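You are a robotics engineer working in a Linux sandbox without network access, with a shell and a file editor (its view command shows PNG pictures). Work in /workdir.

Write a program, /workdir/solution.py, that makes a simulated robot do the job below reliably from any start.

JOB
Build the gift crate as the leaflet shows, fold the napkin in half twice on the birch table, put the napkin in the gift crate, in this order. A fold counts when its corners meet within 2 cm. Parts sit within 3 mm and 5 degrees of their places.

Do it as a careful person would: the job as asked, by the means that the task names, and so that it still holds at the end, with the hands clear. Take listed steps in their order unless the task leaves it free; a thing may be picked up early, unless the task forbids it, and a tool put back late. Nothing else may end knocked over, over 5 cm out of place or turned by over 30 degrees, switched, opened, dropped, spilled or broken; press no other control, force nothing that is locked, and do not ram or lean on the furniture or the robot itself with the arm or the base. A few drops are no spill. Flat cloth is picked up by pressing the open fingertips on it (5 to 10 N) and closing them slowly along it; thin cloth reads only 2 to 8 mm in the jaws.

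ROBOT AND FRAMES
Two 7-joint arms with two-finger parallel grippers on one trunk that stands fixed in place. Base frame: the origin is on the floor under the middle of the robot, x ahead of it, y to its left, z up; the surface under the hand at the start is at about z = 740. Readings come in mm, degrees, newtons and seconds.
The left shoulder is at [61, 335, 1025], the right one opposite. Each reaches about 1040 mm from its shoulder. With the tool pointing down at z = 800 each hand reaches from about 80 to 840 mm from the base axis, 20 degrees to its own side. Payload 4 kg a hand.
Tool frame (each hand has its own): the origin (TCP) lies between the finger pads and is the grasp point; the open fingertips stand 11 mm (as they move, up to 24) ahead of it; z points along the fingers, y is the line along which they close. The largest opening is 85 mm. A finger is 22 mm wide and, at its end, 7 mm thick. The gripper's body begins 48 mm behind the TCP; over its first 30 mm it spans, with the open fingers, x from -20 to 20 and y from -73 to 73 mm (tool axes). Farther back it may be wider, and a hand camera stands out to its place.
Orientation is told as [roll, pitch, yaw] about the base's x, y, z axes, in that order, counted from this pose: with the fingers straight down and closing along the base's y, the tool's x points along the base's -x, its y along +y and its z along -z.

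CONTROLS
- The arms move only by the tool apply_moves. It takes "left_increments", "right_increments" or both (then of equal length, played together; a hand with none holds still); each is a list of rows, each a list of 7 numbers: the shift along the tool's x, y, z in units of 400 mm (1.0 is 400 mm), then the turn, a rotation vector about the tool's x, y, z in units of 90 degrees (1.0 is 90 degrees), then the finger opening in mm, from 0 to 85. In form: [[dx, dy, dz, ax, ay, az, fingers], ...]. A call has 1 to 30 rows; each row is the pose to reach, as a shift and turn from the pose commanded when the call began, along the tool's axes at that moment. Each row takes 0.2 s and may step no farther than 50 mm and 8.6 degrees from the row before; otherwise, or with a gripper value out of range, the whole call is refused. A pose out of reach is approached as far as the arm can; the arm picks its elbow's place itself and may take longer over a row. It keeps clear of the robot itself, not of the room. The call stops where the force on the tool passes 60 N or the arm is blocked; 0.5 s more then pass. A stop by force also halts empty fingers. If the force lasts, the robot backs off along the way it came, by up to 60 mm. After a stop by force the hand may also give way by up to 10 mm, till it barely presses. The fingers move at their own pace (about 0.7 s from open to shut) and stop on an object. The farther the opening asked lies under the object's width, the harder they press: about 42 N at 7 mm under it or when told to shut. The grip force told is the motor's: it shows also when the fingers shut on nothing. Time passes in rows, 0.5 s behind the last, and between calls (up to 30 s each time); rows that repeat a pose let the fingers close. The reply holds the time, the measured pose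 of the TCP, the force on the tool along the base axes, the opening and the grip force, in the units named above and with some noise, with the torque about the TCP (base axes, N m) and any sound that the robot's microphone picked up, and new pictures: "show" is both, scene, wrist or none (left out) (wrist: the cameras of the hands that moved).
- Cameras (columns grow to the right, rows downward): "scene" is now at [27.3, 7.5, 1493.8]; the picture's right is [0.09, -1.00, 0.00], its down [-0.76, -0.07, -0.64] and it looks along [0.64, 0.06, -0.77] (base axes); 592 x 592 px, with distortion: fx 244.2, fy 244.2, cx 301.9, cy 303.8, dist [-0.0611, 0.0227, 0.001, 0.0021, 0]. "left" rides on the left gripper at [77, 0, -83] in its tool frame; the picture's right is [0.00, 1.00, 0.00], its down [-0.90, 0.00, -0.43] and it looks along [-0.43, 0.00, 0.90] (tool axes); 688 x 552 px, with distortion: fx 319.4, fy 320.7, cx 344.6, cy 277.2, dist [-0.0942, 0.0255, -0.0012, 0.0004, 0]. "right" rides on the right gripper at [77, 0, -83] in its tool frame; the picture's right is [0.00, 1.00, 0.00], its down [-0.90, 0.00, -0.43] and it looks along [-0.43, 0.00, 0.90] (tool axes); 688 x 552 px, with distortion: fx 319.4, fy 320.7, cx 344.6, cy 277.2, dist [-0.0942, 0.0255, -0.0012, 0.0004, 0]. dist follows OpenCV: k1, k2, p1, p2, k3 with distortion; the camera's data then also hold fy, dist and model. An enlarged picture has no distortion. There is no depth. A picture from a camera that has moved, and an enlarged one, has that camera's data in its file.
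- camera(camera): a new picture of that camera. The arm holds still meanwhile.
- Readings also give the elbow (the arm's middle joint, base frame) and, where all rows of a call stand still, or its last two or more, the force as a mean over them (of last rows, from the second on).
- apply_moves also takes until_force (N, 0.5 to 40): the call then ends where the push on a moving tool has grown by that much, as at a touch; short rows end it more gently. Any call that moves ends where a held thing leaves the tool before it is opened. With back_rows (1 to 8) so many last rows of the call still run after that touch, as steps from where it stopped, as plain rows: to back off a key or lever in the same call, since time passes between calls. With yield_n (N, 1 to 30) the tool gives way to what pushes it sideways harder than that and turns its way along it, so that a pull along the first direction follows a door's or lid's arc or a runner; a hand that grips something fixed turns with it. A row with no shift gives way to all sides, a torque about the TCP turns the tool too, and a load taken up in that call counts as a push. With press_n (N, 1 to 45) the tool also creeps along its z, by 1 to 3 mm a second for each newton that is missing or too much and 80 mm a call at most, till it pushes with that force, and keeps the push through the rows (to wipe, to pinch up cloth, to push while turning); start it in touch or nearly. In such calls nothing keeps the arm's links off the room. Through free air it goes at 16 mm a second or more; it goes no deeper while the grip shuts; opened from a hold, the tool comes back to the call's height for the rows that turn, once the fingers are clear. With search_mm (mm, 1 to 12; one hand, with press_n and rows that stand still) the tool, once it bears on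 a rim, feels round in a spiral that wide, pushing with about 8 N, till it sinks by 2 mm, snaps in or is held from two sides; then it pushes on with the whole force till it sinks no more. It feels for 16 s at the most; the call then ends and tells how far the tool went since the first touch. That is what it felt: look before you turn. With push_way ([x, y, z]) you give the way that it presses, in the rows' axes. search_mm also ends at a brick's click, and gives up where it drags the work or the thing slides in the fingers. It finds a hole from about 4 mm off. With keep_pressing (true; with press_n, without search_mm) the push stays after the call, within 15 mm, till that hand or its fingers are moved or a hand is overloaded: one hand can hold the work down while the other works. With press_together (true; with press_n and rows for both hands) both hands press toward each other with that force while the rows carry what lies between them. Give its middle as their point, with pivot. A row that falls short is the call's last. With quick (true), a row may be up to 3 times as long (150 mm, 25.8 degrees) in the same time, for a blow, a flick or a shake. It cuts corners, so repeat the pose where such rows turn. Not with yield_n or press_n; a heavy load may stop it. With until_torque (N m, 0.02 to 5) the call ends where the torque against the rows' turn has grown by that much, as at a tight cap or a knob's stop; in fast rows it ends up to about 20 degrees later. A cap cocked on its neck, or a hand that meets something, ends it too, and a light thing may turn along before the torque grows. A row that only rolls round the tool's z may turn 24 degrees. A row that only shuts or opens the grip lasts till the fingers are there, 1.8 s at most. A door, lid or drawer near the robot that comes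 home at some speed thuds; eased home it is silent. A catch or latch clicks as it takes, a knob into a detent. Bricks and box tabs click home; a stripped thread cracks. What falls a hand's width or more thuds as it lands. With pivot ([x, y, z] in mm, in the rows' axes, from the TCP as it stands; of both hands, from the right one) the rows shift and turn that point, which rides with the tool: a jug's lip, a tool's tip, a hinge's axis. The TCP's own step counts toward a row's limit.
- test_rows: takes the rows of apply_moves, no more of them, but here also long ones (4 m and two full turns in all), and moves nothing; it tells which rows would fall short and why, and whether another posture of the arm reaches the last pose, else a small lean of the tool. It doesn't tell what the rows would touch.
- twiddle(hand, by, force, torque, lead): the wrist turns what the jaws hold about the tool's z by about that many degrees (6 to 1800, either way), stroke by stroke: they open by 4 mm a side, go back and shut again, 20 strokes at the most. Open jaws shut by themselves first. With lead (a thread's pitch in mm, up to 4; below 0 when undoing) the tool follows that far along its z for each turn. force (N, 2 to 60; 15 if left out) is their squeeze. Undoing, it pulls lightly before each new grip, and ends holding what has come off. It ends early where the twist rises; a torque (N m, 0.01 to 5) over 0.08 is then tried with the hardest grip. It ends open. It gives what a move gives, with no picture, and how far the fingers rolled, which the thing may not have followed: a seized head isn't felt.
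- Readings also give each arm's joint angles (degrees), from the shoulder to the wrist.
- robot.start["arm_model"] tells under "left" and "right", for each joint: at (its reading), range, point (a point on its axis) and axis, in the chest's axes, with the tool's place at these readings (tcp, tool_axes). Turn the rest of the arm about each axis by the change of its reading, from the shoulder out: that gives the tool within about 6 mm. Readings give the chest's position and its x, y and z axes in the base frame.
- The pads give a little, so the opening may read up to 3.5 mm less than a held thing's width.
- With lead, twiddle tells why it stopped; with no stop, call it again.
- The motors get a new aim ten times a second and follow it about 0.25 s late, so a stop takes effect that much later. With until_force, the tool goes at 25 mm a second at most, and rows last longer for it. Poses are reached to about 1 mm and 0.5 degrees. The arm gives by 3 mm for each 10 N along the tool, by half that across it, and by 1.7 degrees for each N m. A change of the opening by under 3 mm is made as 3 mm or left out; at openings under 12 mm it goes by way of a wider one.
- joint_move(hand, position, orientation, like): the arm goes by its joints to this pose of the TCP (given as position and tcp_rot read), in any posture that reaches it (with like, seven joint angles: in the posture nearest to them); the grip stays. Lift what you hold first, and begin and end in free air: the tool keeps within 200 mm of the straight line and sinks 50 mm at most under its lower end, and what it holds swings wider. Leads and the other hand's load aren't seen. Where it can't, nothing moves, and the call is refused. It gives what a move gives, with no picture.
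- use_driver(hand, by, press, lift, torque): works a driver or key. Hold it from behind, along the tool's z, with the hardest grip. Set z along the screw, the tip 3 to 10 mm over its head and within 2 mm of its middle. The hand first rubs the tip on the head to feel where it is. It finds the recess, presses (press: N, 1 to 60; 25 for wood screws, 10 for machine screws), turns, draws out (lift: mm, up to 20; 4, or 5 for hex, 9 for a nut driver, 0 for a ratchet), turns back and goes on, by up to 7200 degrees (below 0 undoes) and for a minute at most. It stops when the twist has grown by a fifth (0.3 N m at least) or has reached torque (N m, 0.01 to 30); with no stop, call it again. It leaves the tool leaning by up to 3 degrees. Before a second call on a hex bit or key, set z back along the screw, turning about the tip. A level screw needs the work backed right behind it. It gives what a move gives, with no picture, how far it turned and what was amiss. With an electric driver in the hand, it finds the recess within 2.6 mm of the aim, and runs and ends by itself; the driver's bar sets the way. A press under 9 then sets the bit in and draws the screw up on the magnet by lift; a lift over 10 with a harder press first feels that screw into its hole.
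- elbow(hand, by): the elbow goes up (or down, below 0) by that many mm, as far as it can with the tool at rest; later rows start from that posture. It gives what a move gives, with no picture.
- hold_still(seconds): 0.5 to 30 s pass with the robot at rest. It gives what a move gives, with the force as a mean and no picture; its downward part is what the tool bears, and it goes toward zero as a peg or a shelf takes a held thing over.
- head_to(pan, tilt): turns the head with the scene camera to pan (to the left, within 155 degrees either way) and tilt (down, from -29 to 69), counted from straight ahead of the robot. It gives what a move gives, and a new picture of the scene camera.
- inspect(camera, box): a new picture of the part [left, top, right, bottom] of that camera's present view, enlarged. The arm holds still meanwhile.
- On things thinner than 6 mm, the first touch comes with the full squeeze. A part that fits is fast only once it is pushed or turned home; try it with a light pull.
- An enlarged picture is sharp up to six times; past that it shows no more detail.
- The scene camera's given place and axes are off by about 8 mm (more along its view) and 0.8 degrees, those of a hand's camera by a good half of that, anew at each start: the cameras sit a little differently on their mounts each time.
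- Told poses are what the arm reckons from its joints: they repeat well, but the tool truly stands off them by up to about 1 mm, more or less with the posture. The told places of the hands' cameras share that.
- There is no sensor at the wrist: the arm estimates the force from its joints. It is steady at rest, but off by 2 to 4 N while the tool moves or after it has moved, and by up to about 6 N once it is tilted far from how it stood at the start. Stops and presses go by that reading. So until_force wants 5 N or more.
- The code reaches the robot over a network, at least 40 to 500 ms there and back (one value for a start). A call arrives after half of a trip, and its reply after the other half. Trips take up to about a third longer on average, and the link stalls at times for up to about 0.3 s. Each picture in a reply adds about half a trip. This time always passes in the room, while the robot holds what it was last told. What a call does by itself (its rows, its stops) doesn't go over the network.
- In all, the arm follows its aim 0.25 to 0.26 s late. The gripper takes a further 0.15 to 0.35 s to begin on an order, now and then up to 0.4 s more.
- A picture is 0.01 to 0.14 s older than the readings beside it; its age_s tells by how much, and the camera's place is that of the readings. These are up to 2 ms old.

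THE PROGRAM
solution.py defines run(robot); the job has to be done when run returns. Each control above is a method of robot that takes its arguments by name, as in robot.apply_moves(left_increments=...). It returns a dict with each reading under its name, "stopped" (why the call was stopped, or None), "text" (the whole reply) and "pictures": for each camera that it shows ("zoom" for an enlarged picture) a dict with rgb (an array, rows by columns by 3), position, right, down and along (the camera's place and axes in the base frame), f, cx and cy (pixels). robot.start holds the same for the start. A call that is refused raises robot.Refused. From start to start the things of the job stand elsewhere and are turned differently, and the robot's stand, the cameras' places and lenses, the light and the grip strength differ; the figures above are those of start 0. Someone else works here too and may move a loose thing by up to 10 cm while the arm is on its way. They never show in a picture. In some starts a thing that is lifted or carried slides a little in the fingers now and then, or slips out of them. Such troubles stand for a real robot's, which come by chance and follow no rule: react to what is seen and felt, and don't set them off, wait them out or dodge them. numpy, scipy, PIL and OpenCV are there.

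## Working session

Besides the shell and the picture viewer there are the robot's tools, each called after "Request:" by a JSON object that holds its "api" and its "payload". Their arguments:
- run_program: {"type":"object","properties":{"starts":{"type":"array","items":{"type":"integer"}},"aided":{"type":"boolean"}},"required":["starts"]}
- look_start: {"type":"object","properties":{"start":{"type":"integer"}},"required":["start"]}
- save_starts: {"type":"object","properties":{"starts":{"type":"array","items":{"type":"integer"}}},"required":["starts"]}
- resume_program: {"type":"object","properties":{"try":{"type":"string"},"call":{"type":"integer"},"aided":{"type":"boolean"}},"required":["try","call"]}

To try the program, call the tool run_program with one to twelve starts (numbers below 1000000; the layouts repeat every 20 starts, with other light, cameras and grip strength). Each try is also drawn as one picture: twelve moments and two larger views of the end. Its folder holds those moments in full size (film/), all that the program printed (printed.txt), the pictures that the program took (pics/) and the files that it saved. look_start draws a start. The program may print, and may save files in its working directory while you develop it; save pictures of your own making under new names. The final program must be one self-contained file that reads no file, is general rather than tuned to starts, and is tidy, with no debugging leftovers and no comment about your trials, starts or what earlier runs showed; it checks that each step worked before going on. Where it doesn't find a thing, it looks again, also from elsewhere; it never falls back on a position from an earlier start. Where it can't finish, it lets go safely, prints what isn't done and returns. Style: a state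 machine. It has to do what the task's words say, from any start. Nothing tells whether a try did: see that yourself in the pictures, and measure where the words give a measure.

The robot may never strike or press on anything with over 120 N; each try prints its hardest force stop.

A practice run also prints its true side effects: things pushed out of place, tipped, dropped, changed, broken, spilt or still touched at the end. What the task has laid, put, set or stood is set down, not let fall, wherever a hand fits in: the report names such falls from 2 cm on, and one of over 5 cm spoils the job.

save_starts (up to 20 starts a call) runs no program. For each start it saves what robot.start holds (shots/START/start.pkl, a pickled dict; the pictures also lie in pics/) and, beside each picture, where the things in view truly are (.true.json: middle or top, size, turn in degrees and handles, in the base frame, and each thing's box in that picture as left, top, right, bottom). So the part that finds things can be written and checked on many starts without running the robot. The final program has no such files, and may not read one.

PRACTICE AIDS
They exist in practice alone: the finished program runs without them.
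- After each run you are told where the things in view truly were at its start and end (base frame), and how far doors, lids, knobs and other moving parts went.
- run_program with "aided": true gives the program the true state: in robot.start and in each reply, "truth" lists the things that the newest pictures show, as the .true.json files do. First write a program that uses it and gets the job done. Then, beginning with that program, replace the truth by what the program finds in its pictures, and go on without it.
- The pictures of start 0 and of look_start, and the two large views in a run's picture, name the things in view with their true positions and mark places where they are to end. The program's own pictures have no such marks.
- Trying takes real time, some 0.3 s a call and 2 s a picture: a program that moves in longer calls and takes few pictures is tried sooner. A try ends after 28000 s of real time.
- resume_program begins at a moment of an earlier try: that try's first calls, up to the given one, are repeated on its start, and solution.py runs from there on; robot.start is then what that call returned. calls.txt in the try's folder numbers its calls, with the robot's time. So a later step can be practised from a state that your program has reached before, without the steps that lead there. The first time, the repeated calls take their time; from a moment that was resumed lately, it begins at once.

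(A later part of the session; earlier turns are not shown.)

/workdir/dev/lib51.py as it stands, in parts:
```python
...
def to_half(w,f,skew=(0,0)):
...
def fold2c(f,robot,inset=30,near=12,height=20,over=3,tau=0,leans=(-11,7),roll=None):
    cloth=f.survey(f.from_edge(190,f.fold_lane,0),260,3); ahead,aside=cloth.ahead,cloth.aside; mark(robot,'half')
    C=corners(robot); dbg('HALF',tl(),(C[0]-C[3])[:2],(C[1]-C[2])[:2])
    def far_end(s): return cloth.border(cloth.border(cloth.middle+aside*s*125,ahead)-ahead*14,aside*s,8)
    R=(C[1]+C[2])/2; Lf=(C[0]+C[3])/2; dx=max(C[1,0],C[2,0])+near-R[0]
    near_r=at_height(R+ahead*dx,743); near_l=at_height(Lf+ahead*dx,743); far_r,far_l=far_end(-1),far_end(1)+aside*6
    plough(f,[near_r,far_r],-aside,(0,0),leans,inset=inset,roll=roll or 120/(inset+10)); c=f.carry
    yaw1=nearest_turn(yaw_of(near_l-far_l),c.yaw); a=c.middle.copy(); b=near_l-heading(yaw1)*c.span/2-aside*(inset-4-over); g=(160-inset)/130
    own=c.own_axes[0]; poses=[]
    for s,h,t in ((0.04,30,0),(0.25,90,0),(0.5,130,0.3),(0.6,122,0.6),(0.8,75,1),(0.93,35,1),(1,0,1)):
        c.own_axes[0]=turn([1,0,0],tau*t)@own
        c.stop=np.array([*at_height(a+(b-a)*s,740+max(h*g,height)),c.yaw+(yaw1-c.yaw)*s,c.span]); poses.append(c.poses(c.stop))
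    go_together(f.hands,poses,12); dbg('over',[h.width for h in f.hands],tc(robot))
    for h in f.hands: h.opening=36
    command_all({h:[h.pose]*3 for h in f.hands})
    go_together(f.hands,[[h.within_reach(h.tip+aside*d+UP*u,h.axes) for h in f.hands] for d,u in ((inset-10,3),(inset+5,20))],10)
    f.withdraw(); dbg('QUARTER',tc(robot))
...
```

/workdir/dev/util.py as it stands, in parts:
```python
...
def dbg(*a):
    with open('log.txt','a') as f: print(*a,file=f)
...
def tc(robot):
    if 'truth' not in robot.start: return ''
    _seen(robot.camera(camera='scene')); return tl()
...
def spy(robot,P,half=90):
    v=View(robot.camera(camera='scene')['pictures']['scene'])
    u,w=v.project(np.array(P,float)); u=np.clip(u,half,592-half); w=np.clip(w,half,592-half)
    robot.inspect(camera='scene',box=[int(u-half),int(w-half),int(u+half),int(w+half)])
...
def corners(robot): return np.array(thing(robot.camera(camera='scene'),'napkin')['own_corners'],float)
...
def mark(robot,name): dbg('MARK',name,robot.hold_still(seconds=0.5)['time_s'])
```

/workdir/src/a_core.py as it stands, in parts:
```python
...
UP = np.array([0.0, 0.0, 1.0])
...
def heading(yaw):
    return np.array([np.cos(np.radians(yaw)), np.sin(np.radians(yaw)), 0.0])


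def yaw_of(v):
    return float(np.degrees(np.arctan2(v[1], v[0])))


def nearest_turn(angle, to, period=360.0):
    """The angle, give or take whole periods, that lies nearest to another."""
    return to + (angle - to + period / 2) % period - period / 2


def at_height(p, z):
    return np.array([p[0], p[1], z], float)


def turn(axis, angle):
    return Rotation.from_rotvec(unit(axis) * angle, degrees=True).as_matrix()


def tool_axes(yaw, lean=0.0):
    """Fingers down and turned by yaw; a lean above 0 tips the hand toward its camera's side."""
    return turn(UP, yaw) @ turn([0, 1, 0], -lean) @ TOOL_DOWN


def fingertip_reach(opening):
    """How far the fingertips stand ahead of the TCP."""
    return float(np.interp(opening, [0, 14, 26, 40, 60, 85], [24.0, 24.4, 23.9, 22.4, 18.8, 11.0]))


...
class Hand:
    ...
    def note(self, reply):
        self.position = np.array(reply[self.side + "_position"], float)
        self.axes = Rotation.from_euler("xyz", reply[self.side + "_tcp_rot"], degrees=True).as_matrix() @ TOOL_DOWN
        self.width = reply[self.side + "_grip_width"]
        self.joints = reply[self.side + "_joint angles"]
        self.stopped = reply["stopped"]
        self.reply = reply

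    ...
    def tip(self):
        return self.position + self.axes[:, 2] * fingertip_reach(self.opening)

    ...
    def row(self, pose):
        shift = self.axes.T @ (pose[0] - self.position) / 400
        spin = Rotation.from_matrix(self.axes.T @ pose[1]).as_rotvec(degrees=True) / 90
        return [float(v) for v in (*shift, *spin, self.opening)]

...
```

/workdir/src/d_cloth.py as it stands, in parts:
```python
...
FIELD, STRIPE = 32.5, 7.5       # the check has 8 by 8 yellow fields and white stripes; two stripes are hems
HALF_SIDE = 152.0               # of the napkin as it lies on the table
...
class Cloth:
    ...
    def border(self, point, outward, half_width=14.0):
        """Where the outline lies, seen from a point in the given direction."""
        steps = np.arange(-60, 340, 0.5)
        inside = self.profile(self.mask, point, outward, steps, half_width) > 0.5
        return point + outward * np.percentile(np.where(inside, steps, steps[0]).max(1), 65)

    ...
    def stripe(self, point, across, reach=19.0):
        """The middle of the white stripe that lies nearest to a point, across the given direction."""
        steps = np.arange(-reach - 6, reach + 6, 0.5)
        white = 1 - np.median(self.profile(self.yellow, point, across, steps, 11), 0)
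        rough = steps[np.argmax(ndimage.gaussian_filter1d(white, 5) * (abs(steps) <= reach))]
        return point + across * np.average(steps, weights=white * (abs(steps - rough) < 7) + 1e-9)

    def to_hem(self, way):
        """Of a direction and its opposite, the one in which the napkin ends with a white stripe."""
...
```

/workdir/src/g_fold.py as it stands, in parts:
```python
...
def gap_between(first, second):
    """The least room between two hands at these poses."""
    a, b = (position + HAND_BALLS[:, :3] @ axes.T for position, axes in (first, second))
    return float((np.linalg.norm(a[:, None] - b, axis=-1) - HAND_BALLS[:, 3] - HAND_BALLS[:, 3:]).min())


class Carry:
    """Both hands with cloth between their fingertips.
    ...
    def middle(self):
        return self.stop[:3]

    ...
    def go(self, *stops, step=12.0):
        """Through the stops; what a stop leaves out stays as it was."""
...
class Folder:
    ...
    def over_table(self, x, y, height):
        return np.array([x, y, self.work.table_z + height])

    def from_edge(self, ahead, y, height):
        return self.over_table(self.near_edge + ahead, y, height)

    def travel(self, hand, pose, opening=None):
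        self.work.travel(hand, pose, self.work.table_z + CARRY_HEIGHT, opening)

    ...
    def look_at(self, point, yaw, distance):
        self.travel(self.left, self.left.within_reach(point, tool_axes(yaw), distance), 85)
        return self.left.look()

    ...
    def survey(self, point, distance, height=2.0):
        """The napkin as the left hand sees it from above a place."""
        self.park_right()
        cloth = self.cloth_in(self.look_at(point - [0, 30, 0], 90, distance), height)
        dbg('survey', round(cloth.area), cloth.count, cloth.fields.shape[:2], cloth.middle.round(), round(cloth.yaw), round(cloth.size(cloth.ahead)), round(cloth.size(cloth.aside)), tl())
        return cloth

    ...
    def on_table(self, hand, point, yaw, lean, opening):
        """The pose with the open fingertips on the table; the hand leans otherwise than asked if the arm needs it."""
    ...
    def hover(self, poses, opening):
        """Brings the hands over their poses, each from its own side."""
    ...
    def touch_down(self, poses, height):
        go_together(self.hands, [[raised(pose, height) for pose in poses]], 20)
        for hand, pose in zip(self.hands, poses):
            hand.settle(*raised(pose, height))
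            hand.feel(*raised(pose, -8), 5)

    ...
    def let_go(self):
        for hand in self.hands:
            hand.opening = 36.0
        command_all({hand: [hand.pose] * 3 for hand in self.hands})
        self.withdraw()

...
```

View /workdir/v/a.png

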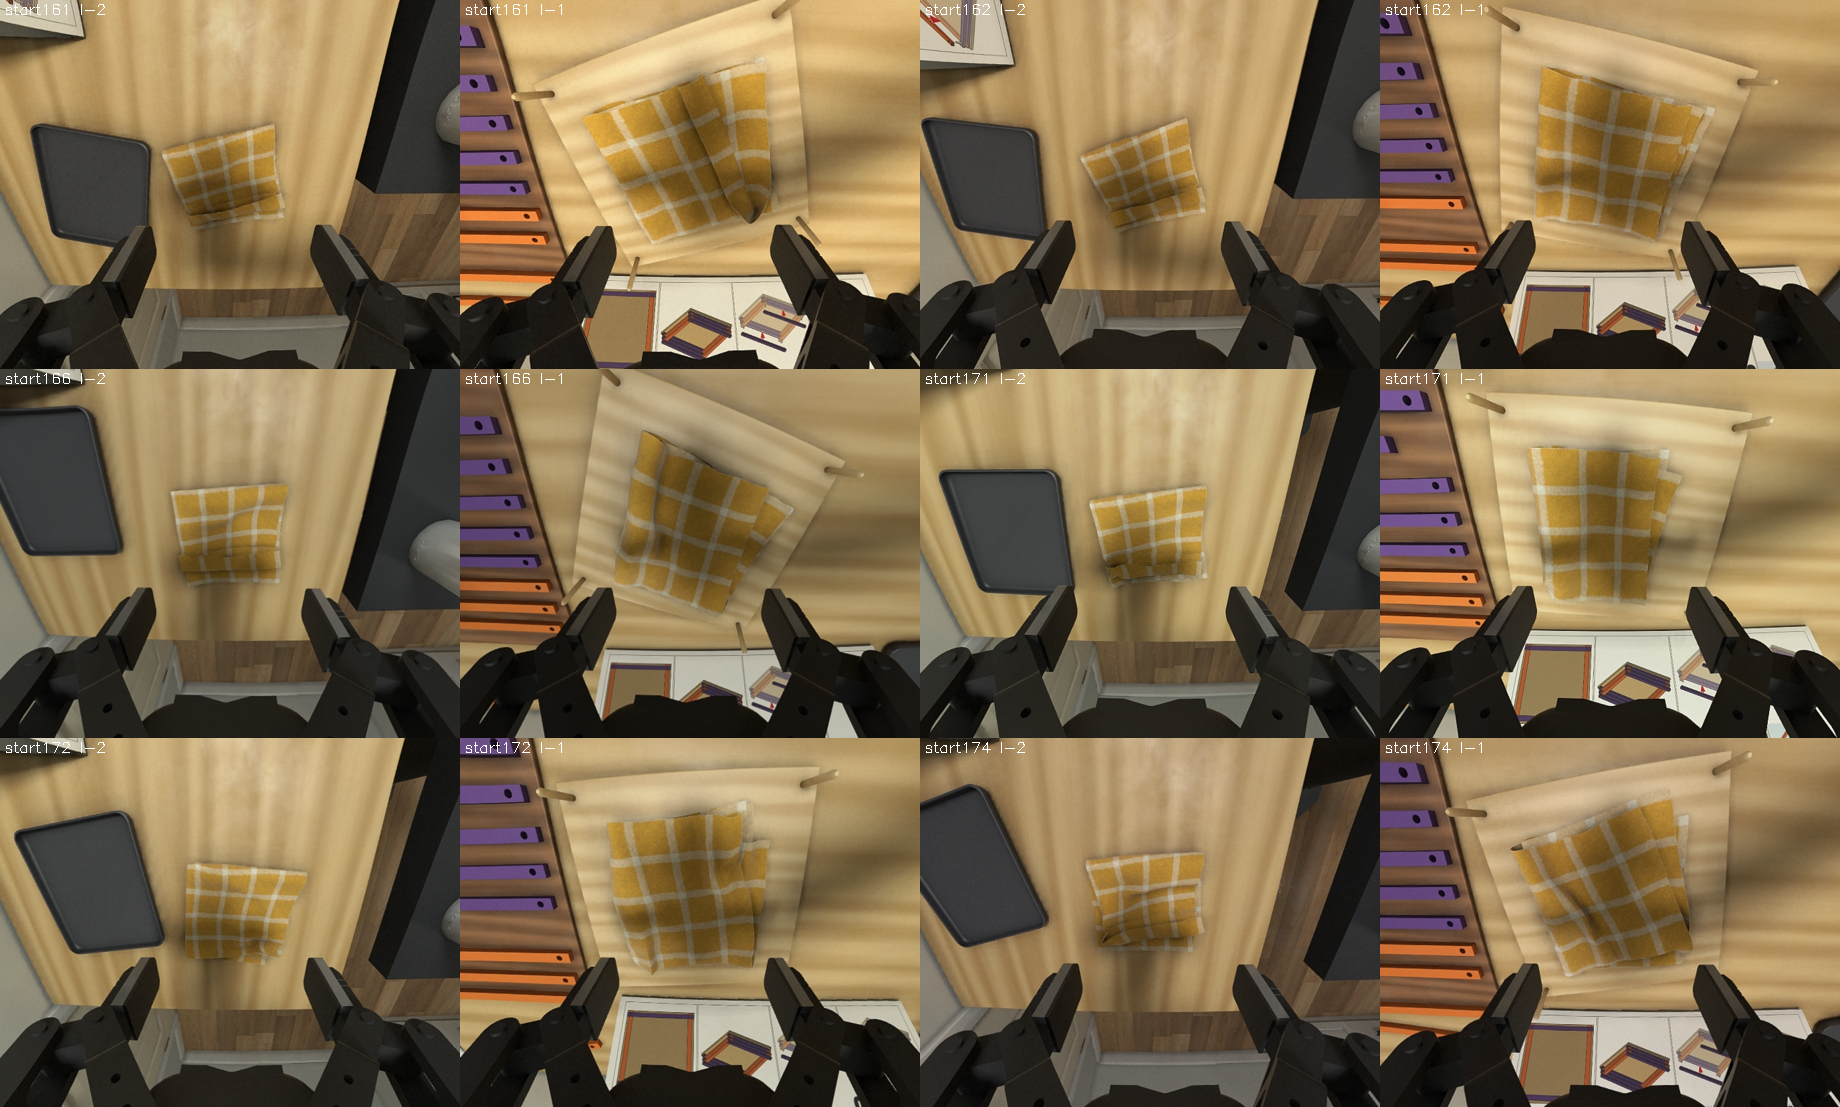

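```bash
cd /workdir && cat >> dev/lib51.py <<'E'
def plough2(f,points,outwards,yaws,insets=(30,30),margin=10,rolls=(3,3),press=7,leans=(0,0)):
    poses=[]; opening=max(insets)+margin
    for hand,p,out,yaw,inset,roll,lean in zip(f.hands,points,outwards,yaws,insets,rolls,leans):
        mid=p-out*(inset-opening/2)
        pos,axes=f.on_table(hand,mid,nearest_turn(yaw_of(out)+90,yaw,180),lean,opening)
        axes=turn(np.cross(UP,out),roll)@axes
        poses.append((at_height(mid,f.work.table_z)-axes[:,2]*fingertip_reach(opening),axes))
    f.hover(poses,opening); f.touch_down(poses,14)
    widths=[*np.linspace(opening,12,int(np.clip((opening-12)/3.2,8,20))+1)[1:],12,12,12]
    rows={h.side+'_increments':[] for h in f.hands}
    for (hand,out),width in itertools.product(zip(f.hands,outwards),widths+[0.0]*5):
        hand.opening=width
        rows[hand.side+'_increments'].append(hand.row((hand.position-out*(opening-max(width,5))/2-hand.axes[:,2]*(fingertip_reach(width)-fingertip_reach(opening)),hand.axes)))
    reply=f.work.robot.apply_moves(**rows,press_n=press)
    for h in f.hands: h.note(reply)
    dbg('plough',[h.width for h in f.hands],[h.tip.round(1) for h in f.hands],tc(f.work.robot),round(gap_between(*[h.pose for h in f.hands])),reply['stopped'])
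    f.carry=Carry(*f.hands)
def hang3(f,robot,insets=(20,30),lane=300,stretch=2):
    cloth = f.survey(f.from_edge(190, f.fold_lane, 0), 260, 3); ahead, aside = cloth.ahead, cloth.aside
    rough = cloth.border(np.nanmean(cloth.fields[:, 3:5].mean(1), 0), ahead)
    shift = cloth.to_hem(aside) * STRIPE / 2
    at_crease, at_hem = (cloth.stripe(rough - ahead * back, aside) + shift for back in (18, HALF_SIDE - 30))
    at_crease = cloth.border(at_crease, ahead)
    upper = cloth.stripe(at_hem - ahead * 19 + aside * 15, ahead, 10) - aside * 15 - ahead * STRIPE / 2
    mark(robot,'half'); dbg('HALF',tc(robot),at_crease.round(),upper.round())
    plough2(f,[at_crease,upper+ahead*1.5],[ahead,-ahead],(90,-90),insets,leans=(-8,0))
    c=f.carry
    c.go((c.middle + UP * 20, c.yaw, c.span + stretch), (c.middle + UP * 185,))
    c.go((at_height(c.middle,925),45),(f.from_edge(-15,lane,185),90),step=18); spy(robot,c.middle-UP*60,55)
    c.go(*((f.from_edge(a,lane,h),) for a,h in ((-15,60),(25,25),(120,14),(200,6)))); dbg('down',tc(robot))
    f.let_go(); dbg('QUARTER',tc(robot))
def transfer7(f,robot,spine,insets=(24,30),at=12,lift=72):
    """spine: -90 right side, 0 far side"""
    C=corners(robot).mean(0)
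    cloth=f.survey(at_height(C+([75,-70,0] if spine else [70,75,0]),740),200,5); mark(robot,'quarter')
    out=heading(cloth.yaw+spine); along=heading(cloth.yaw+spine+90)
    inside=cloth.middle+out*50
    pts=[cloth.border(cloth.border(cloth.middle+way*55,out,10)-out*at,way,8)+way*e for way,e in zip((along,-along),(0,4))]
    plough2(f,pts,[along,-along],(90,-90) if spine else (180,0),insets,rolls=(4,4),leans=(-8,0) if spine else (0,0)); c=f.carry; crate=f.work.crate
    yaw=nearest_turn(crate.yaw,0,90)
    def stop(a,h): return crate.middle+heading(yaw+90)*a+UP*h, yaw
    if spine: c.go((c.middle+out*12+UP*15,),stop(150,lift))
    else: c.go((c.middle+UP*15+out*5,),(c.middle+UP*170-out*60,)); c.go(stop(200,170),stop(190,130),stop(150,lift),step=18)
    c.go(stop(80,lift),stop(-20,lift-15),stop(-50,30),stop(-68,8)); dbg('down',tc(robot))
    f.let_go(); dbg('IN',tc(robot),crate.middle,yaw)
    f.travel(f.right,(f.over_table(400,crate.middle[1]-330,320),tool_axes(-90)),60); f.look_at(crate.middle,0,130)
E
sed -i 's/for d,u in ((inset-10,3),(inset+5,20))\],10)/for d,u in ((inset-10,3),(inset+5,20))],10)/' dev/lib51.py
cat > dev/e52.py <<'E'
@scratch
def run(w,f,robot):
    k=[0,1,2,3,6,7,9,10,11,12,14,16].index(w.layout)
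    dbg('VAR',w.layout,k)
    to_half(w,f)
    if k%2:
        hang3(f,robot,insets=[(20,30),(30,30)][k//6]); transfer7(f,robot,0)
    else:
        fold2c(f,robot,near=[12,22,30][k//4]); transfer7(f,robot,-90,at=[12,20][k//2%2])
E
bash dev/var e52 ""
```

```text
(no output)
```

Request:
{"api": "run_program", "payload": {"starts": [160,161,162,143,166,167,169,170,171,172,174,176], "aided": true}}

```text
start 160: the program ran to its end; ended at 320 s after 151 calls; force stops 0; side effects: none; picture: runs/097_start160/film.png
truly, at the start (base frame, mm): gift crate middle [453.0, -53.0, 770.0], turned -102.0 degrees; purple slat middle [298.0, -368.0, 752.0], turned -90.0 degrees; purple slat middle [334.0, -370.0, 752.0], turned -90.0 degrees; orange slat middle [511.0, -368.0, 752.0], turned -90.0 degrees; orange slat middle [547.0, -370.0, 752.0], turned -90.0 degrees; purple slat middle [369.0, -372.0, 752.0], turned -90.0 degrees; purple slat middle [405.0, -368.0, 752.0], turned -90.0 degrees; orange slat middle [582.0, -372.0, 752.0], turned -90.0 degrees; orange slat middle [780.0, -375.0, 744.0], turned -71.0 degrees; purple slat middle [440.0, -370.0, 752.0], turned -90.0 degrees; purple slat middle [476.0, -372.0, 752.0], turned -90.0 degrees; napkin middle [671.0, 378.0, 759.0], its own corners [[612.0, 483.0, 745.0], [576.0, 305.0, 756.0], [726.0, 270.0, 745.0], [768.0, 447.0, 745.0]], 30% lying open; birch table top [548.0, 50.0, 740.0], turned -90.0 degrees; gift crate top [453.0, -53.0, 751.0], turned -102.0 degrees; slat board middle [458.0, -370.0, 744.0], turned -90.0 degrees; crate leaflet middle [725.0, 7.0, 873.0], turned -91.0 degrees
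truly, at the end (base frame, mm): gift crate middle [453.0, -53.0, 770.0], turned -102.0 degrees; purple slat middle [298.0, -368.0, 752.0], turned -90.0 degrees; purple slat middle [334.0, -370.0, 752.0], turned -90.0 degrees; orange slat middle [511.0, -368.0, 752.0], turned -90.0 degrees; orange slat middle [547.0, -370.0, 752.0], turned -90.0 degrees; purple slat middle [369.0, -372.0, 752.0], turned -90.0 degrees; purple slat middle [405.0, -368.0, 752.0], turned -90.0 degrees; orange slat middle [582.0, -372.0, 752.0], turned -90.0 degrees; orange slat middle [780.0, -375.0, 744.0], turned -71.0 degrees; purple slat middle [440.0, -370.0, 752.0], turned -90.0 degrees; purple slat middle [476.0, -372.0, 752.0], turned -90.0 degrees; napkin middle [458.0, -70.0, 756.0], its own corners [[403.0, 28.0, 753.0], [421.0, 17.0, 767.0], [421.0, 19.0, 768.0], [403.0, 23.0, 752.0]], 25% lying open; birch table top [548.0, 50.0, 740.0], turned -90.0 degrees; gift crate top [453.0, -53.0, 751.0], turned -102.0 degrees; crate leaflet middle [725.0, 7.0, 873.0], turned -91.0 degrees; slat board middle [458.0, -370.0, 744.0], turned -90.0 degrees

start 161: the program ran to its end; ended at 316 s after 150 calls; force stops 0; side effects: none; picture: runs/097_start161/film.png
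truly, at the start (base frame, mm): gift crate middle [400.0, -20.0, 770.0], turned -73.0 degrees; purple slat middle [218.0, -189.0, 744.0], turned -89.0 degrees; purple slat middle [284.0, -320.0, 752.0], turned -90.0 degrees; orange slat middle [461.0, -318.0, 752.0], turned -90.0 degrees; orange slat middle [497.0, -320.0, 752.0], turned -90.0 degrees; purple slat middle [319.0, -322.0, 752.0], turned -90.0 degrees; purple slat middle [355.0, -318.0, 752.0], turned -90.0 degrees; orange slat middle [636.0, -317.0, 744.0], turned -90.0 degrees; orange slat middle [568.0, -318.0, 752.0], turned -90.0 degrees; purple slat middle [390.0, -320.0, 752.0], turned -90.0 degrees; purple slat middle [426.0, -322.0, 752.0], turned -90.0 degrees; napkin middle [614.0, 462.0, 759.0], its own corners [[556.0, 567.0, 745.0], [519.0, 389.0, 756.0], [669.0, 353.0, 745.0], [712.0, 530.0, 745.0]], 30% lying open; birch table top [498.0, 100.0, 740.0], turned -90.0 degrees; gift crate top [400.0, -20.0, 751.0], turned -73.0 degrees; slat board middle [408.0, -320.0, 744.0], turned -90.0 degrees; crate leaflet middle [669.0, 36.0, 873.0], turned -91.0 degrees
truly, at the end (base frame, mm): gift crate middle [400.0, -20.0, 770.0], turned -73.0 degrees; purple slat middle [218.0, -189.0, 744.0], turned -89.0 degrees; purple slat middle [284.0, -320.0, 752.0], turned -90.0 degrees; orange slat middle [461.0, -318.0, 752.0], turned -90.0 degrees; orange slat middle [497.0, -320.0, 752.0], turned -90.0 degrees; purple slat middle [319.0, -322.0, 752.0], turned -90.0 degrees; purple slat middle [355.0, -318.0, 752.0], turned -90.0 degrees; orange slat middle [636.0, -317.0, 744.0], turned -90.0 degrees; orange slat middle [568.0, -318.0, 752.0], turned -90.0 degrees; purple slat middle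 [390.0, -320.0, 752.0], turned -90.0 degrees; purple slat middle [426.0, -322.0, 752.0], turned -90.0 degrees; napkin middle [422.0, -10.0, 760.0], its own corners [[327.0, 53.0, 752.0], [280.0, -39.0, 752.0], [408.0, 118.0, 755.0], [430.0, 94.0, 759.0]], 32% lying open; birch table top [498.0, 100.0, 740.0], turned -90.0 degrees; gift crate top [400.0, -20.0, 751.0], turned -73.0 degrees; crate leaflet middle [669.0, 36.0, 873.0], turned -91.0 degrees; slat board middle [408.0, -320.0, 744.0], turned -90.0 degrees

start 162: the program ran to its end; ended at 294 s after 148 calls; force stops 0; side effects: none; picture: runs/097_start162/film.png
truly, at the start (base frame, mm): gift crate middle [412.0, -24.0, 770.0], turned -102.0 degrees; purple slat middle [248.0, -318.0, 752.0], turned -90.0 degrees; purple slat middle [284.0, -320.0, 752.0], turned -90.0 degrees; orange slat middle [461.0, -318.0, 752.0], turned -90.0 degrees; orange slat middle [673.0, -325.0, 744.0], turned 87.0 degrees; purple slat middle [319.0, -322.0, 752.0], turned -90.0 degrees; purple slat middle [355.0, -318.0, 752.0], turned -90.0 degrees; orange slat middle [532.0, -322.0, 752.0], turned -90.0 degrees; orange slat middle [568.0, -318.0, 752.0], turned -90.0 degrees; purple slat middle [390.0, -320.0, 752.0], turned -90.0 degrees; purple slat middle [426.0, -322.0, 752.0], turned -90.0 degrees; napkin middle [661.0, 436.0, 759.0], its own corners [[597.0, 538.0, 745.0], [570.0, 358.0, 756.0], [722.0, 331.0, 745.0], [754.0, 509.0, 745.0]], 30% lying open; birch table top [498.0, 100.0, 740.0], turned -90.0 degrees; gift crate top [412.0, -24.0, 751.0], turned -102.0 degrees; crate leaflet middle [676.0, 55.0, 873.0], turned -90.0 degrees; slat board middle [408.0, -320.0, 744.0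], turned -90.0 degrees
truly, at the end (base frame, mm): gift crate middle [349.0, -7.0, 770.0], turned -102.0 degrees; purple slat middle [248.0, -318.0, 752.0], turned -90.0 degrees; purple slat middle [284.0, -320.0, 752.0], turned -90.0 degrees; orange slat middle [461.0, -318.0, 752.0], turned -90.0 degrees; orange slat middle [673.0, -325.0, 744.0], turned 87.0 degrees; purple slat middle [319.0, -322.0, 752.0], turned -90.0 degrees; purple slat middle [355.0, -318.0, 752.0], turned -90.0 degrees; orange slat middle [532.0, -322.0, 752.0], turned -90.0 degrees; orange slat middle [568.0, -318.0, 752.0], turned -90.0 degrees; purple slat middle [390.0, -320.0, 752.0], turned -90.0 degrees; purple slat middle [426.0, -322.0, 752.0], turned -90.0 degrees; napkin middle [409.0, -44.0, 755.0], its own corners [[362.0, 55.0, 754.0], [348.0, 31.0, 767.0], [347.0, 25.0, 767.0], [361.0, 51.0, 753.0]], 25% lying open; birch table top [498.0, 100.0, 740.0], turned -90.0 degrees; gift crate top [349.0, -7.0, 751.0], turned -102.0 degrees; crate leaflet middle [676.0, 55.0, 873.0], turned -90.0 degrees; slat board middle [408.0, -320.0, 744.0], turned -90.0 degrees

start 143: the program ran to its end; ended at 283 s after 146 calls; force stops 0; side effects: gift napkin is still touched; picture: runs/097_start143/film.png
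truly, at the start (base frame, mm): gift crate middle [391.0, -134.0, 770.0], turned -84.0 degrees; purple slat middle [248.0, -418.0, 752.0], turned -90.0 degrees; purple slat middle [284.0, -420.0, 752.0], turned -90.0 degrees; orange slat middle [461.0, -418.0, 752.0], turned -90.0 degrees; orange slat middle [497.0, -420.0, 752.0], turned -90.0 degrees; purple slat middle [319.0, -422.0, 752.0], turned -90.0 degrees; purple slat middle [355.0, -418.0, 752.0], turned -90.0 degrees; orange slat middle [532.0, -422.0, 752.0], turned -90.0 degrees; orange slat middle [685.0, -449.0, 744.0], turned -71.0 degrees; purple slat middle [390.0, -420.0, 752.0], turned -90.0 degrees; purple slat middle [426.0, -422.0, 752.0], turned -90.0 degrees; napkin middle [671.0, 365.0, 759.0], its own corners [[601.0, 463.0, 745.0], [585.0, 281.0, 756.0], [739.0, 264.0, 745.0], [760.0, 444.0, 745.0]], 30% lying open; birch table top [498.0, 0.0, 740.0], turned -90.0 degrees; gift crate top [391.0, -134.0, 751.0], turned -84.0 degrees; crate leaflet middle [649.0, -48.0, 873.0], turned -90.0 degrees; slat board middle [408.0, -420.0, 744.0], turned -90.0 degrees
truly, at the end (base frame, mm): gift crate middle [391.0, -134.0, 770.0], turned -84.0 degrees; purple slat middle [248.0, -418.0, 752.0], turned -90.0 degrees; purple slat middle [284.0, -420.0, 752.0], turned -90.0 degrees; orange slat middle [461.0, -418.0, 752.0], turned -90.0 degrees; orange slat middle [497.0, -420.0, 752.0], turned -90.0 degrees; purple slat middle [319.0, -422.0, 752.0], turned -90.0 degrees; purple slat middle [355.0, -418.0, 752.0], turned -90.0 degrees; orange slat middle [532.0, -422.0, 752.0], turned -90.0 degrees; orange slat middle [685.0, -449.0, 744.0], turned -71.0 degrees; purple slat middle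 [390.0, -420.0, 752.0], turned -90.0 degrees; purple slat middle [426.0, -422.0, 752.0], turned -90.0 degrees; napkin middle [357.0, 54.0, 786.0], its own corners [[276.0, 66.0, 743.0], [270.0, 29.0, 773.0], [275.0, 41.0, 770.0], [283.0, 88.0, 741.0]], 14% lying open; birch table top [498.0, 0.0, 740.0], turned -90.0 degrees; gift crate top [391.0, -134.0, 751.0], turned -84.0 degrees; crate leaflet middle [649.0, -48.0, 873.0], turned -90.0 degrees; slat board middle [408.0, -420.0, 744.0], turned -90.0 degrees

start 166: the program ran to its end; ended at 297 s after 148 calls; force stops 0; side effects: none; picture: runs/097_start166/film.png
truly, at the start (base frame, mm): gift crate middle [388.0, -170.0, 770.0], turned -110.0 degrees; purple slat middle [224.0, -502.0, 744.0], turned 88.0 degrees; purple slat middle [284.0, -470.0, 752.0], turned -90.0 degrees; orange slat middle [461.0, -468.0, 752.0], turned -90.0 degrees; orange slat middle [497.0, -470.0, 752.0], turned -90.0 degrees; purple slat middle [319.0, -472.0, 752.0], turned -90.0 degrees; purple slat middle [355.0, -468.0, 752.0], turned -90.0 degrees; orange slat middle [532.0, -472.0, 752.0], turned -90.0 degrees; orange slat middle [700.0, -472.0, 744.0], turned 117.0 degrees; purple slat middle [390.0, -470.0, 752.0], turned -90.0 degrees; purple slat middle [426.0, -472.0, 752.0], turned -90.0 degrees; napkin middle [656.0, 243.0, 759.0], its own corners [[577.0, 334.0, 745.0], [578.0, 152.0, 756.0], [732.0, 149.0, 745.0], [737.0, 330.0, 745.0]], 30% lying open; birch table top [498.0, -50.0, 740.0], turned -90.0 degrees; gift crate top [388.0, -170.0, 751.0], turned -110.0 degrees; slat board middle [408.0, -470.0, 744.0], turned -90.0 degrees; crate leaflet middle [677.0, -93.0, 873.0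], turned -89.0 degrees
truly, at the end (base frame, mm): gift crate middle [388.0, -170.0, 770.0], turned -110.0 degrees; purple slat middle [224.0, -502.0, 744.0], turned 88.0 degrees; purple slat middle [284.0, -470.0, 752.0], turned -90.0 degrees; orange slat middle [461.0, -468.0, 752.0], turned -90.0 degrees; orange slat middle [497.0, -470.0, 752.0], turned -90.0 degrees; purple slat middle [319.0, -472.0, 752.0], turned -90.0 degrees; purple slat middle [355.0, -468.0, 752.0], turned -90.0 degrees; orange slat middle [532.0, -472.0, 752.0], turned -90.0 degrees; orange slat middle [700.0, -472.0, 744.0], turned 117.0 degrees; purple slat middle [390.0, -470.0, 752.0], turned -90.0 degrees; purple slat middle [426.0, -472.0, 752.0], turned -90.0 degrees; napkin middle [373.0, -183.0, 756.0], its own corners [[313.0, -95.0, 753.0], [304.0, -100.0, 767.0], [302.0, -124.0, 768.0], [314.0, -103.0, 752.0]], 25% lying open; birch table top [498.0, -50.0, 740.0], turned -90.0 degrees; gift crate top [388.0, -170.0, 751.0], turned -110.0 degrees; crate leaflet middle [677.0, -93.0, 873.0], turned -89.0 degrees; slat board middle [408.0, -470.0, 744.0], turned -90.0 degrees

start 167: the program ran to its end; ended at 334 s after 145 calls; force stops 0; side effects: gift napkin is still touched; picture: runs/097_start167/film.png
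truly, at the start (base frame, mm): gift crate middle [413.0, -169.0, 770.0], turned -100.0 degrees; purple slat middle [248.0, -468.0, 752.0], turned -90.0 degrees; purple slat middle [284.0, -470.0, 752.0], turned -90.0 degrees; orange slat middle [461.0, -468.0, 752.0], turned -90.0 degrees; orange slat middle [497.0, -470.0, 752.0], turned -90.0 degrees; purple slat middle [324.0, -441.0, 752.0], turned 91.0 degrees; purple slat middle [355.0, -468.0, 752.0], turned -90.0 degrees; orange slat middle [698.0, -494.0, 744.0], turned 104.0 degrees; orange slat middle [541.0, -529.0, 752.0], turned 93.0 degrees; purple slat middle [390.0, -470.0, 752.0], turned -90.0 degrees; purple slat middle [426.0, -472.0, 752.0], turned -90.0 degrees; napkin middle [675.0, 279.0, 759.0], its own corners [[599.0, 372.0, 745.0], [594.0, 191.0, 756.0], [748.0, 182.0, 745.0], [759.0, 363.0, 745.0]], 30% lying open; birch table top [498.0, -50.0, 740.0], turned -90.0 degrees; gift crate top [413.0, -169.0, 751.0], turned -100.0 degrees; crate leaflet middle [667.0, -96.0, 873.0], turned -91.0 degrees; slat board middle [408.0, -470.0, 744.0], turned -90.0 degrees
truly, at the end (base frame, mm): gift crate middle [413.0, -169.0, 770.0], turned -100.0 degrees; purple slat middle [248.0, -468.0, 752.0], turned -90.0 degrees; purple slat middle [284.0, -470.0, 752.0], turned -90.0 degrees; orange slat middle [461.0, -468.0, 752.0], turned -90.0 degrees; orange slat middle [497.0, -470.0, 752.0], turned -90.0 degrees; purple slat middle [324.0, -441.0, 752.0], turned 91.0 degrees; purple slat middle [355.0, -468.0, 752.0], turned -90.0 degrees; orange slat middle [698.0, -494.0, 744.0], turned 104.0 degrees; orange slat middle [541.0, -529.0, 752.0], turned 93.0 degrees; purple slat middle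 [390.0, -470.0, 752.0], turned -90.0 degrees; purple slat middle [426.0, -472.0, 752.0], turned -90.0 degrees; napkin middle [468.0, 21.0, 789.0], its own corners [[383.0, 49.0, 741.0], [347.0, 28.0, 777.0], [509.0, 16.0, 741.0], [522.0, 37.0, 743.0]], 19% lying open; birch table top [498.0, -50.0, 740.0], turned -90.0 degrees; gift crate top [413.0, -169.0, 751.0], turned -100.0 degrees; crate leaflet middle [667.0, -96.0, 873.0], turned -91.0 degrees; napkin tray middle [676.0, 278.0, 748.0], turned -91.0 degrees

start 169: the program ran to its end; ended at 321 s after 143 calls; force stops 0; side effects: none; picture: runs/097_start169/film.png
truly, at the start (base frame, mm): gift crate middle [464.0, -178.0, 770.0], turned -96.0 degrees; purple slat middle [292.0, -474.0, 752.0], turned -88.0 degrees; purple slat middle [327.0, -475.0, 752.0], turned -88.0 degrees; orange slat middle [505.0, -467.0, 752.0], turned -88.0 degrees; orange slat middle [540.0, -468.0, 752.0], turned -88.0 degrees; purple slat middle [363.0, -476.0, 752.0], turned -88.0 degrees; purple slat middle [398.0, -470.0, 752.0], turned -88.0 degrees; orange slat middle [576.0, -469.0, 752.0], turned -88.0 degrees; orange slat middle [743.0, -466.0, 744.0], turned -65.0 degrees; purple slat middle [434.0, -471.0, 752.0], turned -88.0 degrees; purple slat middle [469.0, -472.0, 752.0], turned -88.0 degrees; napkin middle [674.0, 353.0, 759.0], its own corners [[627.0, 463.0, 745.0], [572.0, 290.0, 756.0], [717.0, 239.0, 745.0], [778.0, 410.0, 745.0]], 30% lying open; birch table top [548.0, -50.0, 740.0], turned -90.0 degrees; gift crate top [464.0, -178.0, 751.0], turned -96.0 degrees; slat board middle [451.0, -471.0, 744.0], turned -88.0 degrees; crate leaflet middle [718.0, -94.0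, 873.0], turned -90.0 degrees
truly, at the end (base frame, mm): gift crate middle [464.0, -178.0, 770.0], turned -96.0 degrees; purple slat middle [292.0, -474.0, 752.0], turned -88.0 degrees; purple slat middle [327.0, -475.0, 752.0], turned -88.0 degrees; orange slat middle [505.0, -467.0, 752.0], turned -88.0 degrees; orange slat middle [540.0, -468.0, 752.0], turned -88.0 degrees; purple slat middle [363.0, -476.0, 752.0], turned -88.0 degrees; purple slat middle [398.0, -470.0, 752.0], turned -88.0 degrees; orange slat middle [576.0, -469.0, 752.0], turned -88.0 degrees; orange slat middle [743.0, -466.0, 744.0], turned -65.0 degrees; purple slat middle [434.0, -471.0, 752.0], turned -88.0 degrees; purple slat middle [469.0, -472.0, 752.0], turned -88.0 degrees; napkin middle [456.0, -198.0, 757.0], its own corners [[369.0, -115.0, 752.0], [372.0, -161.0, 767.0], [457.0, -276.0, 771.0], [377.0, -120.0, 752.0]], 26% lying open; birch table top [548.0, -50.0, 740.0], turned -90.0 degrees; gift crate top [464.0, -178.0, 751.0], turned -96.0 degrees; crate leaflet middle [718.0, -94.0, 873.0], turned -90.0 degrees; slat board middle [451.0, -471.0, 744.0], turned -88.0 degrees

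start 170: the program ran to its end; ended at 274 s after 115 calls; force stops 0; side effects: gift napkin is still touched; picture: runs/097_start170/film.png
truly, at the start (base frame, mm): gift crate middle [420.0, -177.0, 770.0], turned -98.0 degrees; purple slat middle [248.0, -468.0, 752.0], turned -90.0 degrees; purple slat middle [284.0, -470.0, 752.0], turned -90.0 degrees; orange slat middle [461.0, -468.0, 752.0], turned -90.0 degrees; orange slat middle [497.0, -470.0, 752.0], turned -90.0 degrees; purple slat middle [319.0, -472.0, 752.0], turned -90.0 degrees; purple slat middle [355.0, -468.0, 752.0], turned -90.0 degrees; orange slat middle [532.0, -472.0, 752.0], turned -90.0 degrees; orange slat middle [664.0, -395.0, 749.0], turned -158.0 degrees; purple slat middle [390.0, -470.0, 752.0], turned -90.0 degrees; purple slat middle [426.0, -472.0, 752.0], turned -90.0 degrees; napkin middle [659.0, 278.0, 759.0], its own corners [[610.0, 387.0, 745.0], [558.0, 213.0, 756.0], [705.0, 165.0, 745.0], [762.0, 337.0, 745.0]], 30% lying open; birch table top [498.0, -50.0, 740.0], turned -90.0 degrees; gift crate top [420.0, -177.0, 751.0], turned -98.0 degrees; slat board middle [408.0, -470.0, 744.0], turned -90.0 degrees; crate leaflet middle [675.0, -98.0, 873.0], turned -89.0 degrees
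truly, at the end (base frame, mm): gift crate middle [420.0, -177.0, 770.0], turned -98.0 degrees; purple slat middle [248.0, -468.0, 752.0], turned -90.0 degrees; purple slat middle [284.0, -470.0, 752.0], turned -90.0 degrees; orange slat middle [461.0, -468.0, 752.0], turned -90.0 degrees; orange slat middle [497.0, -470.0, 752.0], turned -90.0 degrees; purple slat middle [319.0, -472.0, 752.0], turned -90.0 degrees; purple slat middle [355.0, -468.0, 752.0], turned -90.0 degrees; orange slat middle [532.0, -472.0, 752.0], turned -90.0 degrees; orange slat middle [664.0, -395.0, 749.0], turned -158.0 degrees; purple slat middle [390.0, -470.0, 752.0], turned -90.0 degrees; purple slat middle [426.0, -472.0, 752.0], turned -90.0 degrees; napkin middle [408.0, 236.0, 745.0], its own corners [[338.0, 400.0, 743.0], [333.0, 83.0, 741.0], [338.0, 77.0, 741.0], [335.0, 392.0, 741.0]], 47% lying open; birch table top [498.0, -50.0, 740.0], turned -90.0 degrees; gift crate top [420.0, -177.0, 751.0], turned -98.0 degrees; napkin tray middle [660.0, 276.0, 748.0], turned -106.0 degrees; crate leaflet middle [675.0, -98.0, 873.0], turned -89.0 degrees

start 171: the program ran to its end; ended at 331 s after 147 calls; force stops 0; side effects: none; picture: runs/097_start171/film.png
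truly, at the start (base frame, mm): gift crate middle [453.0, -188.0, 770.0], turned -94.0 degrees; purple slat middle [293.0, -409.0, 752.0], turned -93.0 degrees; purple slat middle [334.0, -470.0, 752.0], turned -90.0 degrees; orange slat middle [511.0, -468.0, 752.0], turned -90.0 degrees; orange slat middle [547.0, -470.0, 752.0], turned -90.0 degrees; purple slat middle [365.0, -517.0, 752.0], turned 89.0 degrees; purple slat middle [405.0, -468.0, 752.0], turned -90.0 degrees; orange slat middle [582.0, -472.0, 752.0], turned -90.0 degrees; orange slat middle [708.0, -471.0, 744.0], turned 117.0 degrees; purple slat middle [440.0, -470.0, 752.0], turned -90.0 degrees; purple slat middle [476.0, -472.0, 752.0], turned -90.0 degrees; napkin middle [658.0, 317.0, 759.0], its own corners [[584.0, 412.0, 745.0], [576.0, 230.0, 756.0], [730.0, 219.0, 745.0], [743.0, 400.0, 745.0]], 30% lying open; birch table top [548.0, -50.0, 740.0], turned -90.0 degrees; gift crate top [453.0, -188.0, 751.0], turned -94.0 degrees; slat board middle [458.0, -470.0, 744.0], turned -90.0 degrees; crate leaflet middle [698.0, -108.0, 873.0], turned -89.0 degrees
truly, at the end (base frame, mm): gift crate middle [453.0, -188.0, 770.0], turned -94.0 degrees; purple slat middle [293.0, -409.0, 752.0], turned -93.0 degrees; purple slat middle [334.0, -470.0, 752.0], turned -90.0 degrees; orange slat middle [511.0, -468.0, 752.0], turned -90.0 degrees; orange slat middle [547.0, -470.0, 752.0], turned -90.0 degrees; purple slat middle [365.0, -517.0, 752.0], turned 89.0 degrees; purple slat middle [405.0, -468.0, 752.0], turned -90.0 degrees; orange slat middle [582.0, -472.0, 752.0], turned -90.0 degrees; orange slat middle [708.0, -471.0, 744.0], turned 117.0 degrees; purple slat middle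 [440.0, -470.0, 752.0], turned -90.0 degrees; purple slat middle [476.0, -472.0, 752.0], turned -90.0 degrees; napkin middle [465.0, -207.0, 757.0], its own corners [[406.0, -87.0, 752.0], [481.0, -270.0, 764.0], [477.0, -282.0, 766.0], [402.0, -99.0, 752.0]], 28% lying open; birch table top [548.0, -50.0, 740.0], turned -90.0 degrees; gift crate top [453.0, -188.0, 751.0], turned -94.0 degrees; crate leaflet middle [698.0, -108.0, 873.0], turned -89.0 degrees; slat board middle [458.0, -470.0, 744.0], turned -90.0 degrees

start 172: the program ran to its end; ended at 250 s after 120 calls; force stops 0; side effects: gift napkin is still touched; picture: runs/097_start172/film.png
truly, at the start (base frame, mm): gift crate middle [473.0, -202.0, 770.0], turned -87.0 degrees; purple slat middle [287.0, -407.0, 752.0], turned -96.0 degrees; purple slat middle [334.0, -470.0, 752.0], turned -90.0 degrees; orange slat middle [762.0, -470.0, 744.0], turned 105.0 degrees; orange slat middle [547.0, -470.0, 752.0], turned -90.0 degrees; purple slat middle [369.0, -472.0, 752.0], turned -90.0 degrees; purple slat middle [405.0, -468.0, 752.0], turned -90.0 degrees; orange slat middle [582.0, -472.0, 752.0], turned -90.0 degrees; orange slat middle [618.0, -468.0, 752.0], turned -90.0 degrees; purple slat middle [440.0, -470.0, 752.0], turned -90.0 degrees; purple slat middle [476.0, -472.0, 752.0], turned -90.0 degrees; napkin middle [662.0, 291.0, 759.0], its own corners [[573.0, 372.0, 745.0], [594.0, 192.0, 756.0], [748.0, 205.0, 745.0], [733.0, 386.0, 745.0]], 30% lying open; birch table top [548.0, -50.0, 740.0], turned -90.0 degrees; gift crate top [473.0, -202.0, 751.0], turned -87.0 degrees; slat board middle [458.0, -470.0, 744.0], turned -90.0 degrees; crate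 leaflet middle [723.0, -96.0, 873.0], turned -92.0 degrees
truly, at the end (base frame, mm): gift crate middle [473.0, -202.0, 770.0], turned -87.0 degrees; purple slat middle [287.0, -407.0, 752.0], turned -96.0 degrees; purple slat middle [334.0, -470.0, 752.0], turned -90.0 degrees; orange slat middle [762.0, -470.0, 744.0], turned 105.0 degrees; napkin middle [235.0, 323.0, 846.0], its own corners [[248.0, 222.0, 804.0], [278.0, 206.0, 813.0], [279.0, 386.0, 741.0], [184.0, 380.0, 726.0]], 19% lying open; birch table top [548.0, -50.0, 740.0], turned -90.0 degrees; gift crate top [473.0, -202.0, 751.0], turned -87.0 degrees

start 174: the program ran to its end; ended at 322 s after 147 calls; force stops 0; side effects: none; picture: runs/097_start174/film.png
truly, at the start (base frame, mm): gift crate middle [502.0, -185.0, 770.0], turned -80.0 degrees; purple slat middle [348.0, -468.0, 752.0], turned -90.0 degrees; purple slat middle [384.0, -470.0, 752.0], turned -90.0 degrees; orange slat middle [561.0, -468.0, 752.0], turned -90.0 degrees; orange slat middle [597.0, -470.0, 752.0], turned -90.0 degrees; purple slat middle [419.0, -472.0, 752.0], turned -90.0 degrees; purple slat middle [455.0, -468.0, 752.0], turned -90.0 degrees; orange slat middle [733.0, -479.0, 744.0], turned -98.0 degrees; orange slat middle [668.0, -468.0, 752.0], turned -90.0 degrees; purple slat middle [490.0, -470.0, 752.0], turned -90.0 degrees; purple slat middle [526.0, -472.0, 752.0], turned -90.0 degrees; napkin middle [757.0, 267.0, 759.0], its own corners [[659.0, 336.0, 745.0], [704.0, 160.0, 756.0], [855.0, 194.0, 745.0], [815.0, 371.0, 745.0]], 30% lying open; birch table top [598.0, -50.0, 740.0], turned -90.0 degrees; gift crate top [502.0, -185.0, 751.0], turned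 -80.0 degrees; slat board middle [508.0, -470.0, 744.0], turned -90.0 degrees; crate leaflet middle [766.0, -105.0, 873.0], turned -91.0 degrees
truly, at the end (base frame, mm): gift crate middle [502.0, -185.0, 770.0], turned -80.0 degrees; purple slat middle [348.0, -468.0, 752.0], turned -90.0 degrees; purple slat middle [384.0, -470.0, 752.0], turned -90.0 degrees; orange slat middle [561.0, -468.0, 752.0], turned -90.0 degrees; orange slat middle [597.0, -470.0, 752.0], turned -90.0 degrees; purple slat middle [419.0, -472.0, 752.0], turned -90.0 degrees; purple slat middle [455.0, -468.0, 752.0], turned -90.0 degrees; orange slat middle [733.0, -479.0, 744.0], turned -98.0 degrees; orange slat middle [668.0, -468.0, 752.0], turned -90.0 degrees; purple slat middle [490.0, -470.0, 752.0], turned -90.0 degrees; purple slat middle [526.0, -472.0, 752.0], turned -90.0 degrees; napkin middle [510.0, -209.0, 756.0], its own corners [[429.0, -136.0, 752.0], [430.0, -140.0, 757.0], [435.0, -158.0, 769.0], [431.0, -138.0, 752.0]], 24% lying open; birch table top [598.0, -50.0, 740.0], turned -90.0 degrees; gift crate top [502.0, -185.0, 751.0], turned -80.0 degrees; crate leaflet middle [766.0, -105.0, 873.0], turned -91.0 degrees; slat board middle [508.0, -470.0, 744.0], turned -90.0 degrees

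start 176: the program ran to its end; ended at 259 s after 111 calls; force stops 0; side effects: gift napkin is still touched; picture: runs/097_start176/film.png
truly, at the start (base frame, mm): gift crate middle [396.0, -196.0, 770.0], turned -86.0 degrees; purple slat middle [248.0, -468.0, 752.0], turned -90.0 degrees; purple slat middle [284.0, -470.0, 752.0], turned -90.0 degrees; orange slat middle [461.0, -468.0, 752.0], turned -90.0 degrees; orange slat middle [497.0, -470.0, 752.0], turned -90.0 degrees; purple slat middle [319.0, -472.0, 752.0], turned -90.0 degrees; purple slat middle [355.0, -468.0, 752.0], turned -90.0 degrees; orange slat middle [532.0, -472.0, 752.0], turned -90.0 degrees; orange slat middle [643.0, -469.0, 749.0], turned 128.0 degrees; purple slat middle [390.0, -470.0, 752.0], turned -90.0 degrees; purple slat middle [426.0, -472.0, 752.0], turned -90.0 degrees; napkin middle [638.0, 325.0, 759.0], its own corners [[566.0, 421.0, 745.0], [554.0, 240.0, 756.0], [708.0, 225.0, 745.0], [725.0, 406.0, 745.0]], 30% lying open; birch table top [498.0, -50.0, 740.0], turned -90.0 degrees; gift crate top [396.0, -196.0, 751.0], turned -86.0 degrees; crate leaflet middle [657.0, -97.0, 873.0], turned -94.0 degrees; slat board middle [408.0, -470.0, 744.0], turned -90.0 degrees
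truly, at the end (base frame, mm): gift crate middle [396.0, -196.0, 770.0], turned -86.0 degrees; purple slat middle [248.0, -468.0, 752.0], turned -90.0 degrees; purple slat middle [284.0, -470.0, 752.0], turned -90.0 degrees; purple slat middle [319.0, -472.0, 752.0], turned -90.0 degrees; purple slat middle [355.0, -468.0, 752.0], turned -90.0 degrees; napkin middle [187.0, 324.0, 846.0], its own corners [[179.0, 228.0, 804.0], [237.0, 207.0, 818.0], [246.0, 383.0, 741.0], [163.0, 331.0, 725.0]], 18% lying open; birch table top [498.0, -50.0, 740.0], turned -90.0 degrees; gift crate top [396.0, -196.0, 751.0], turned -86.0 degrees
```

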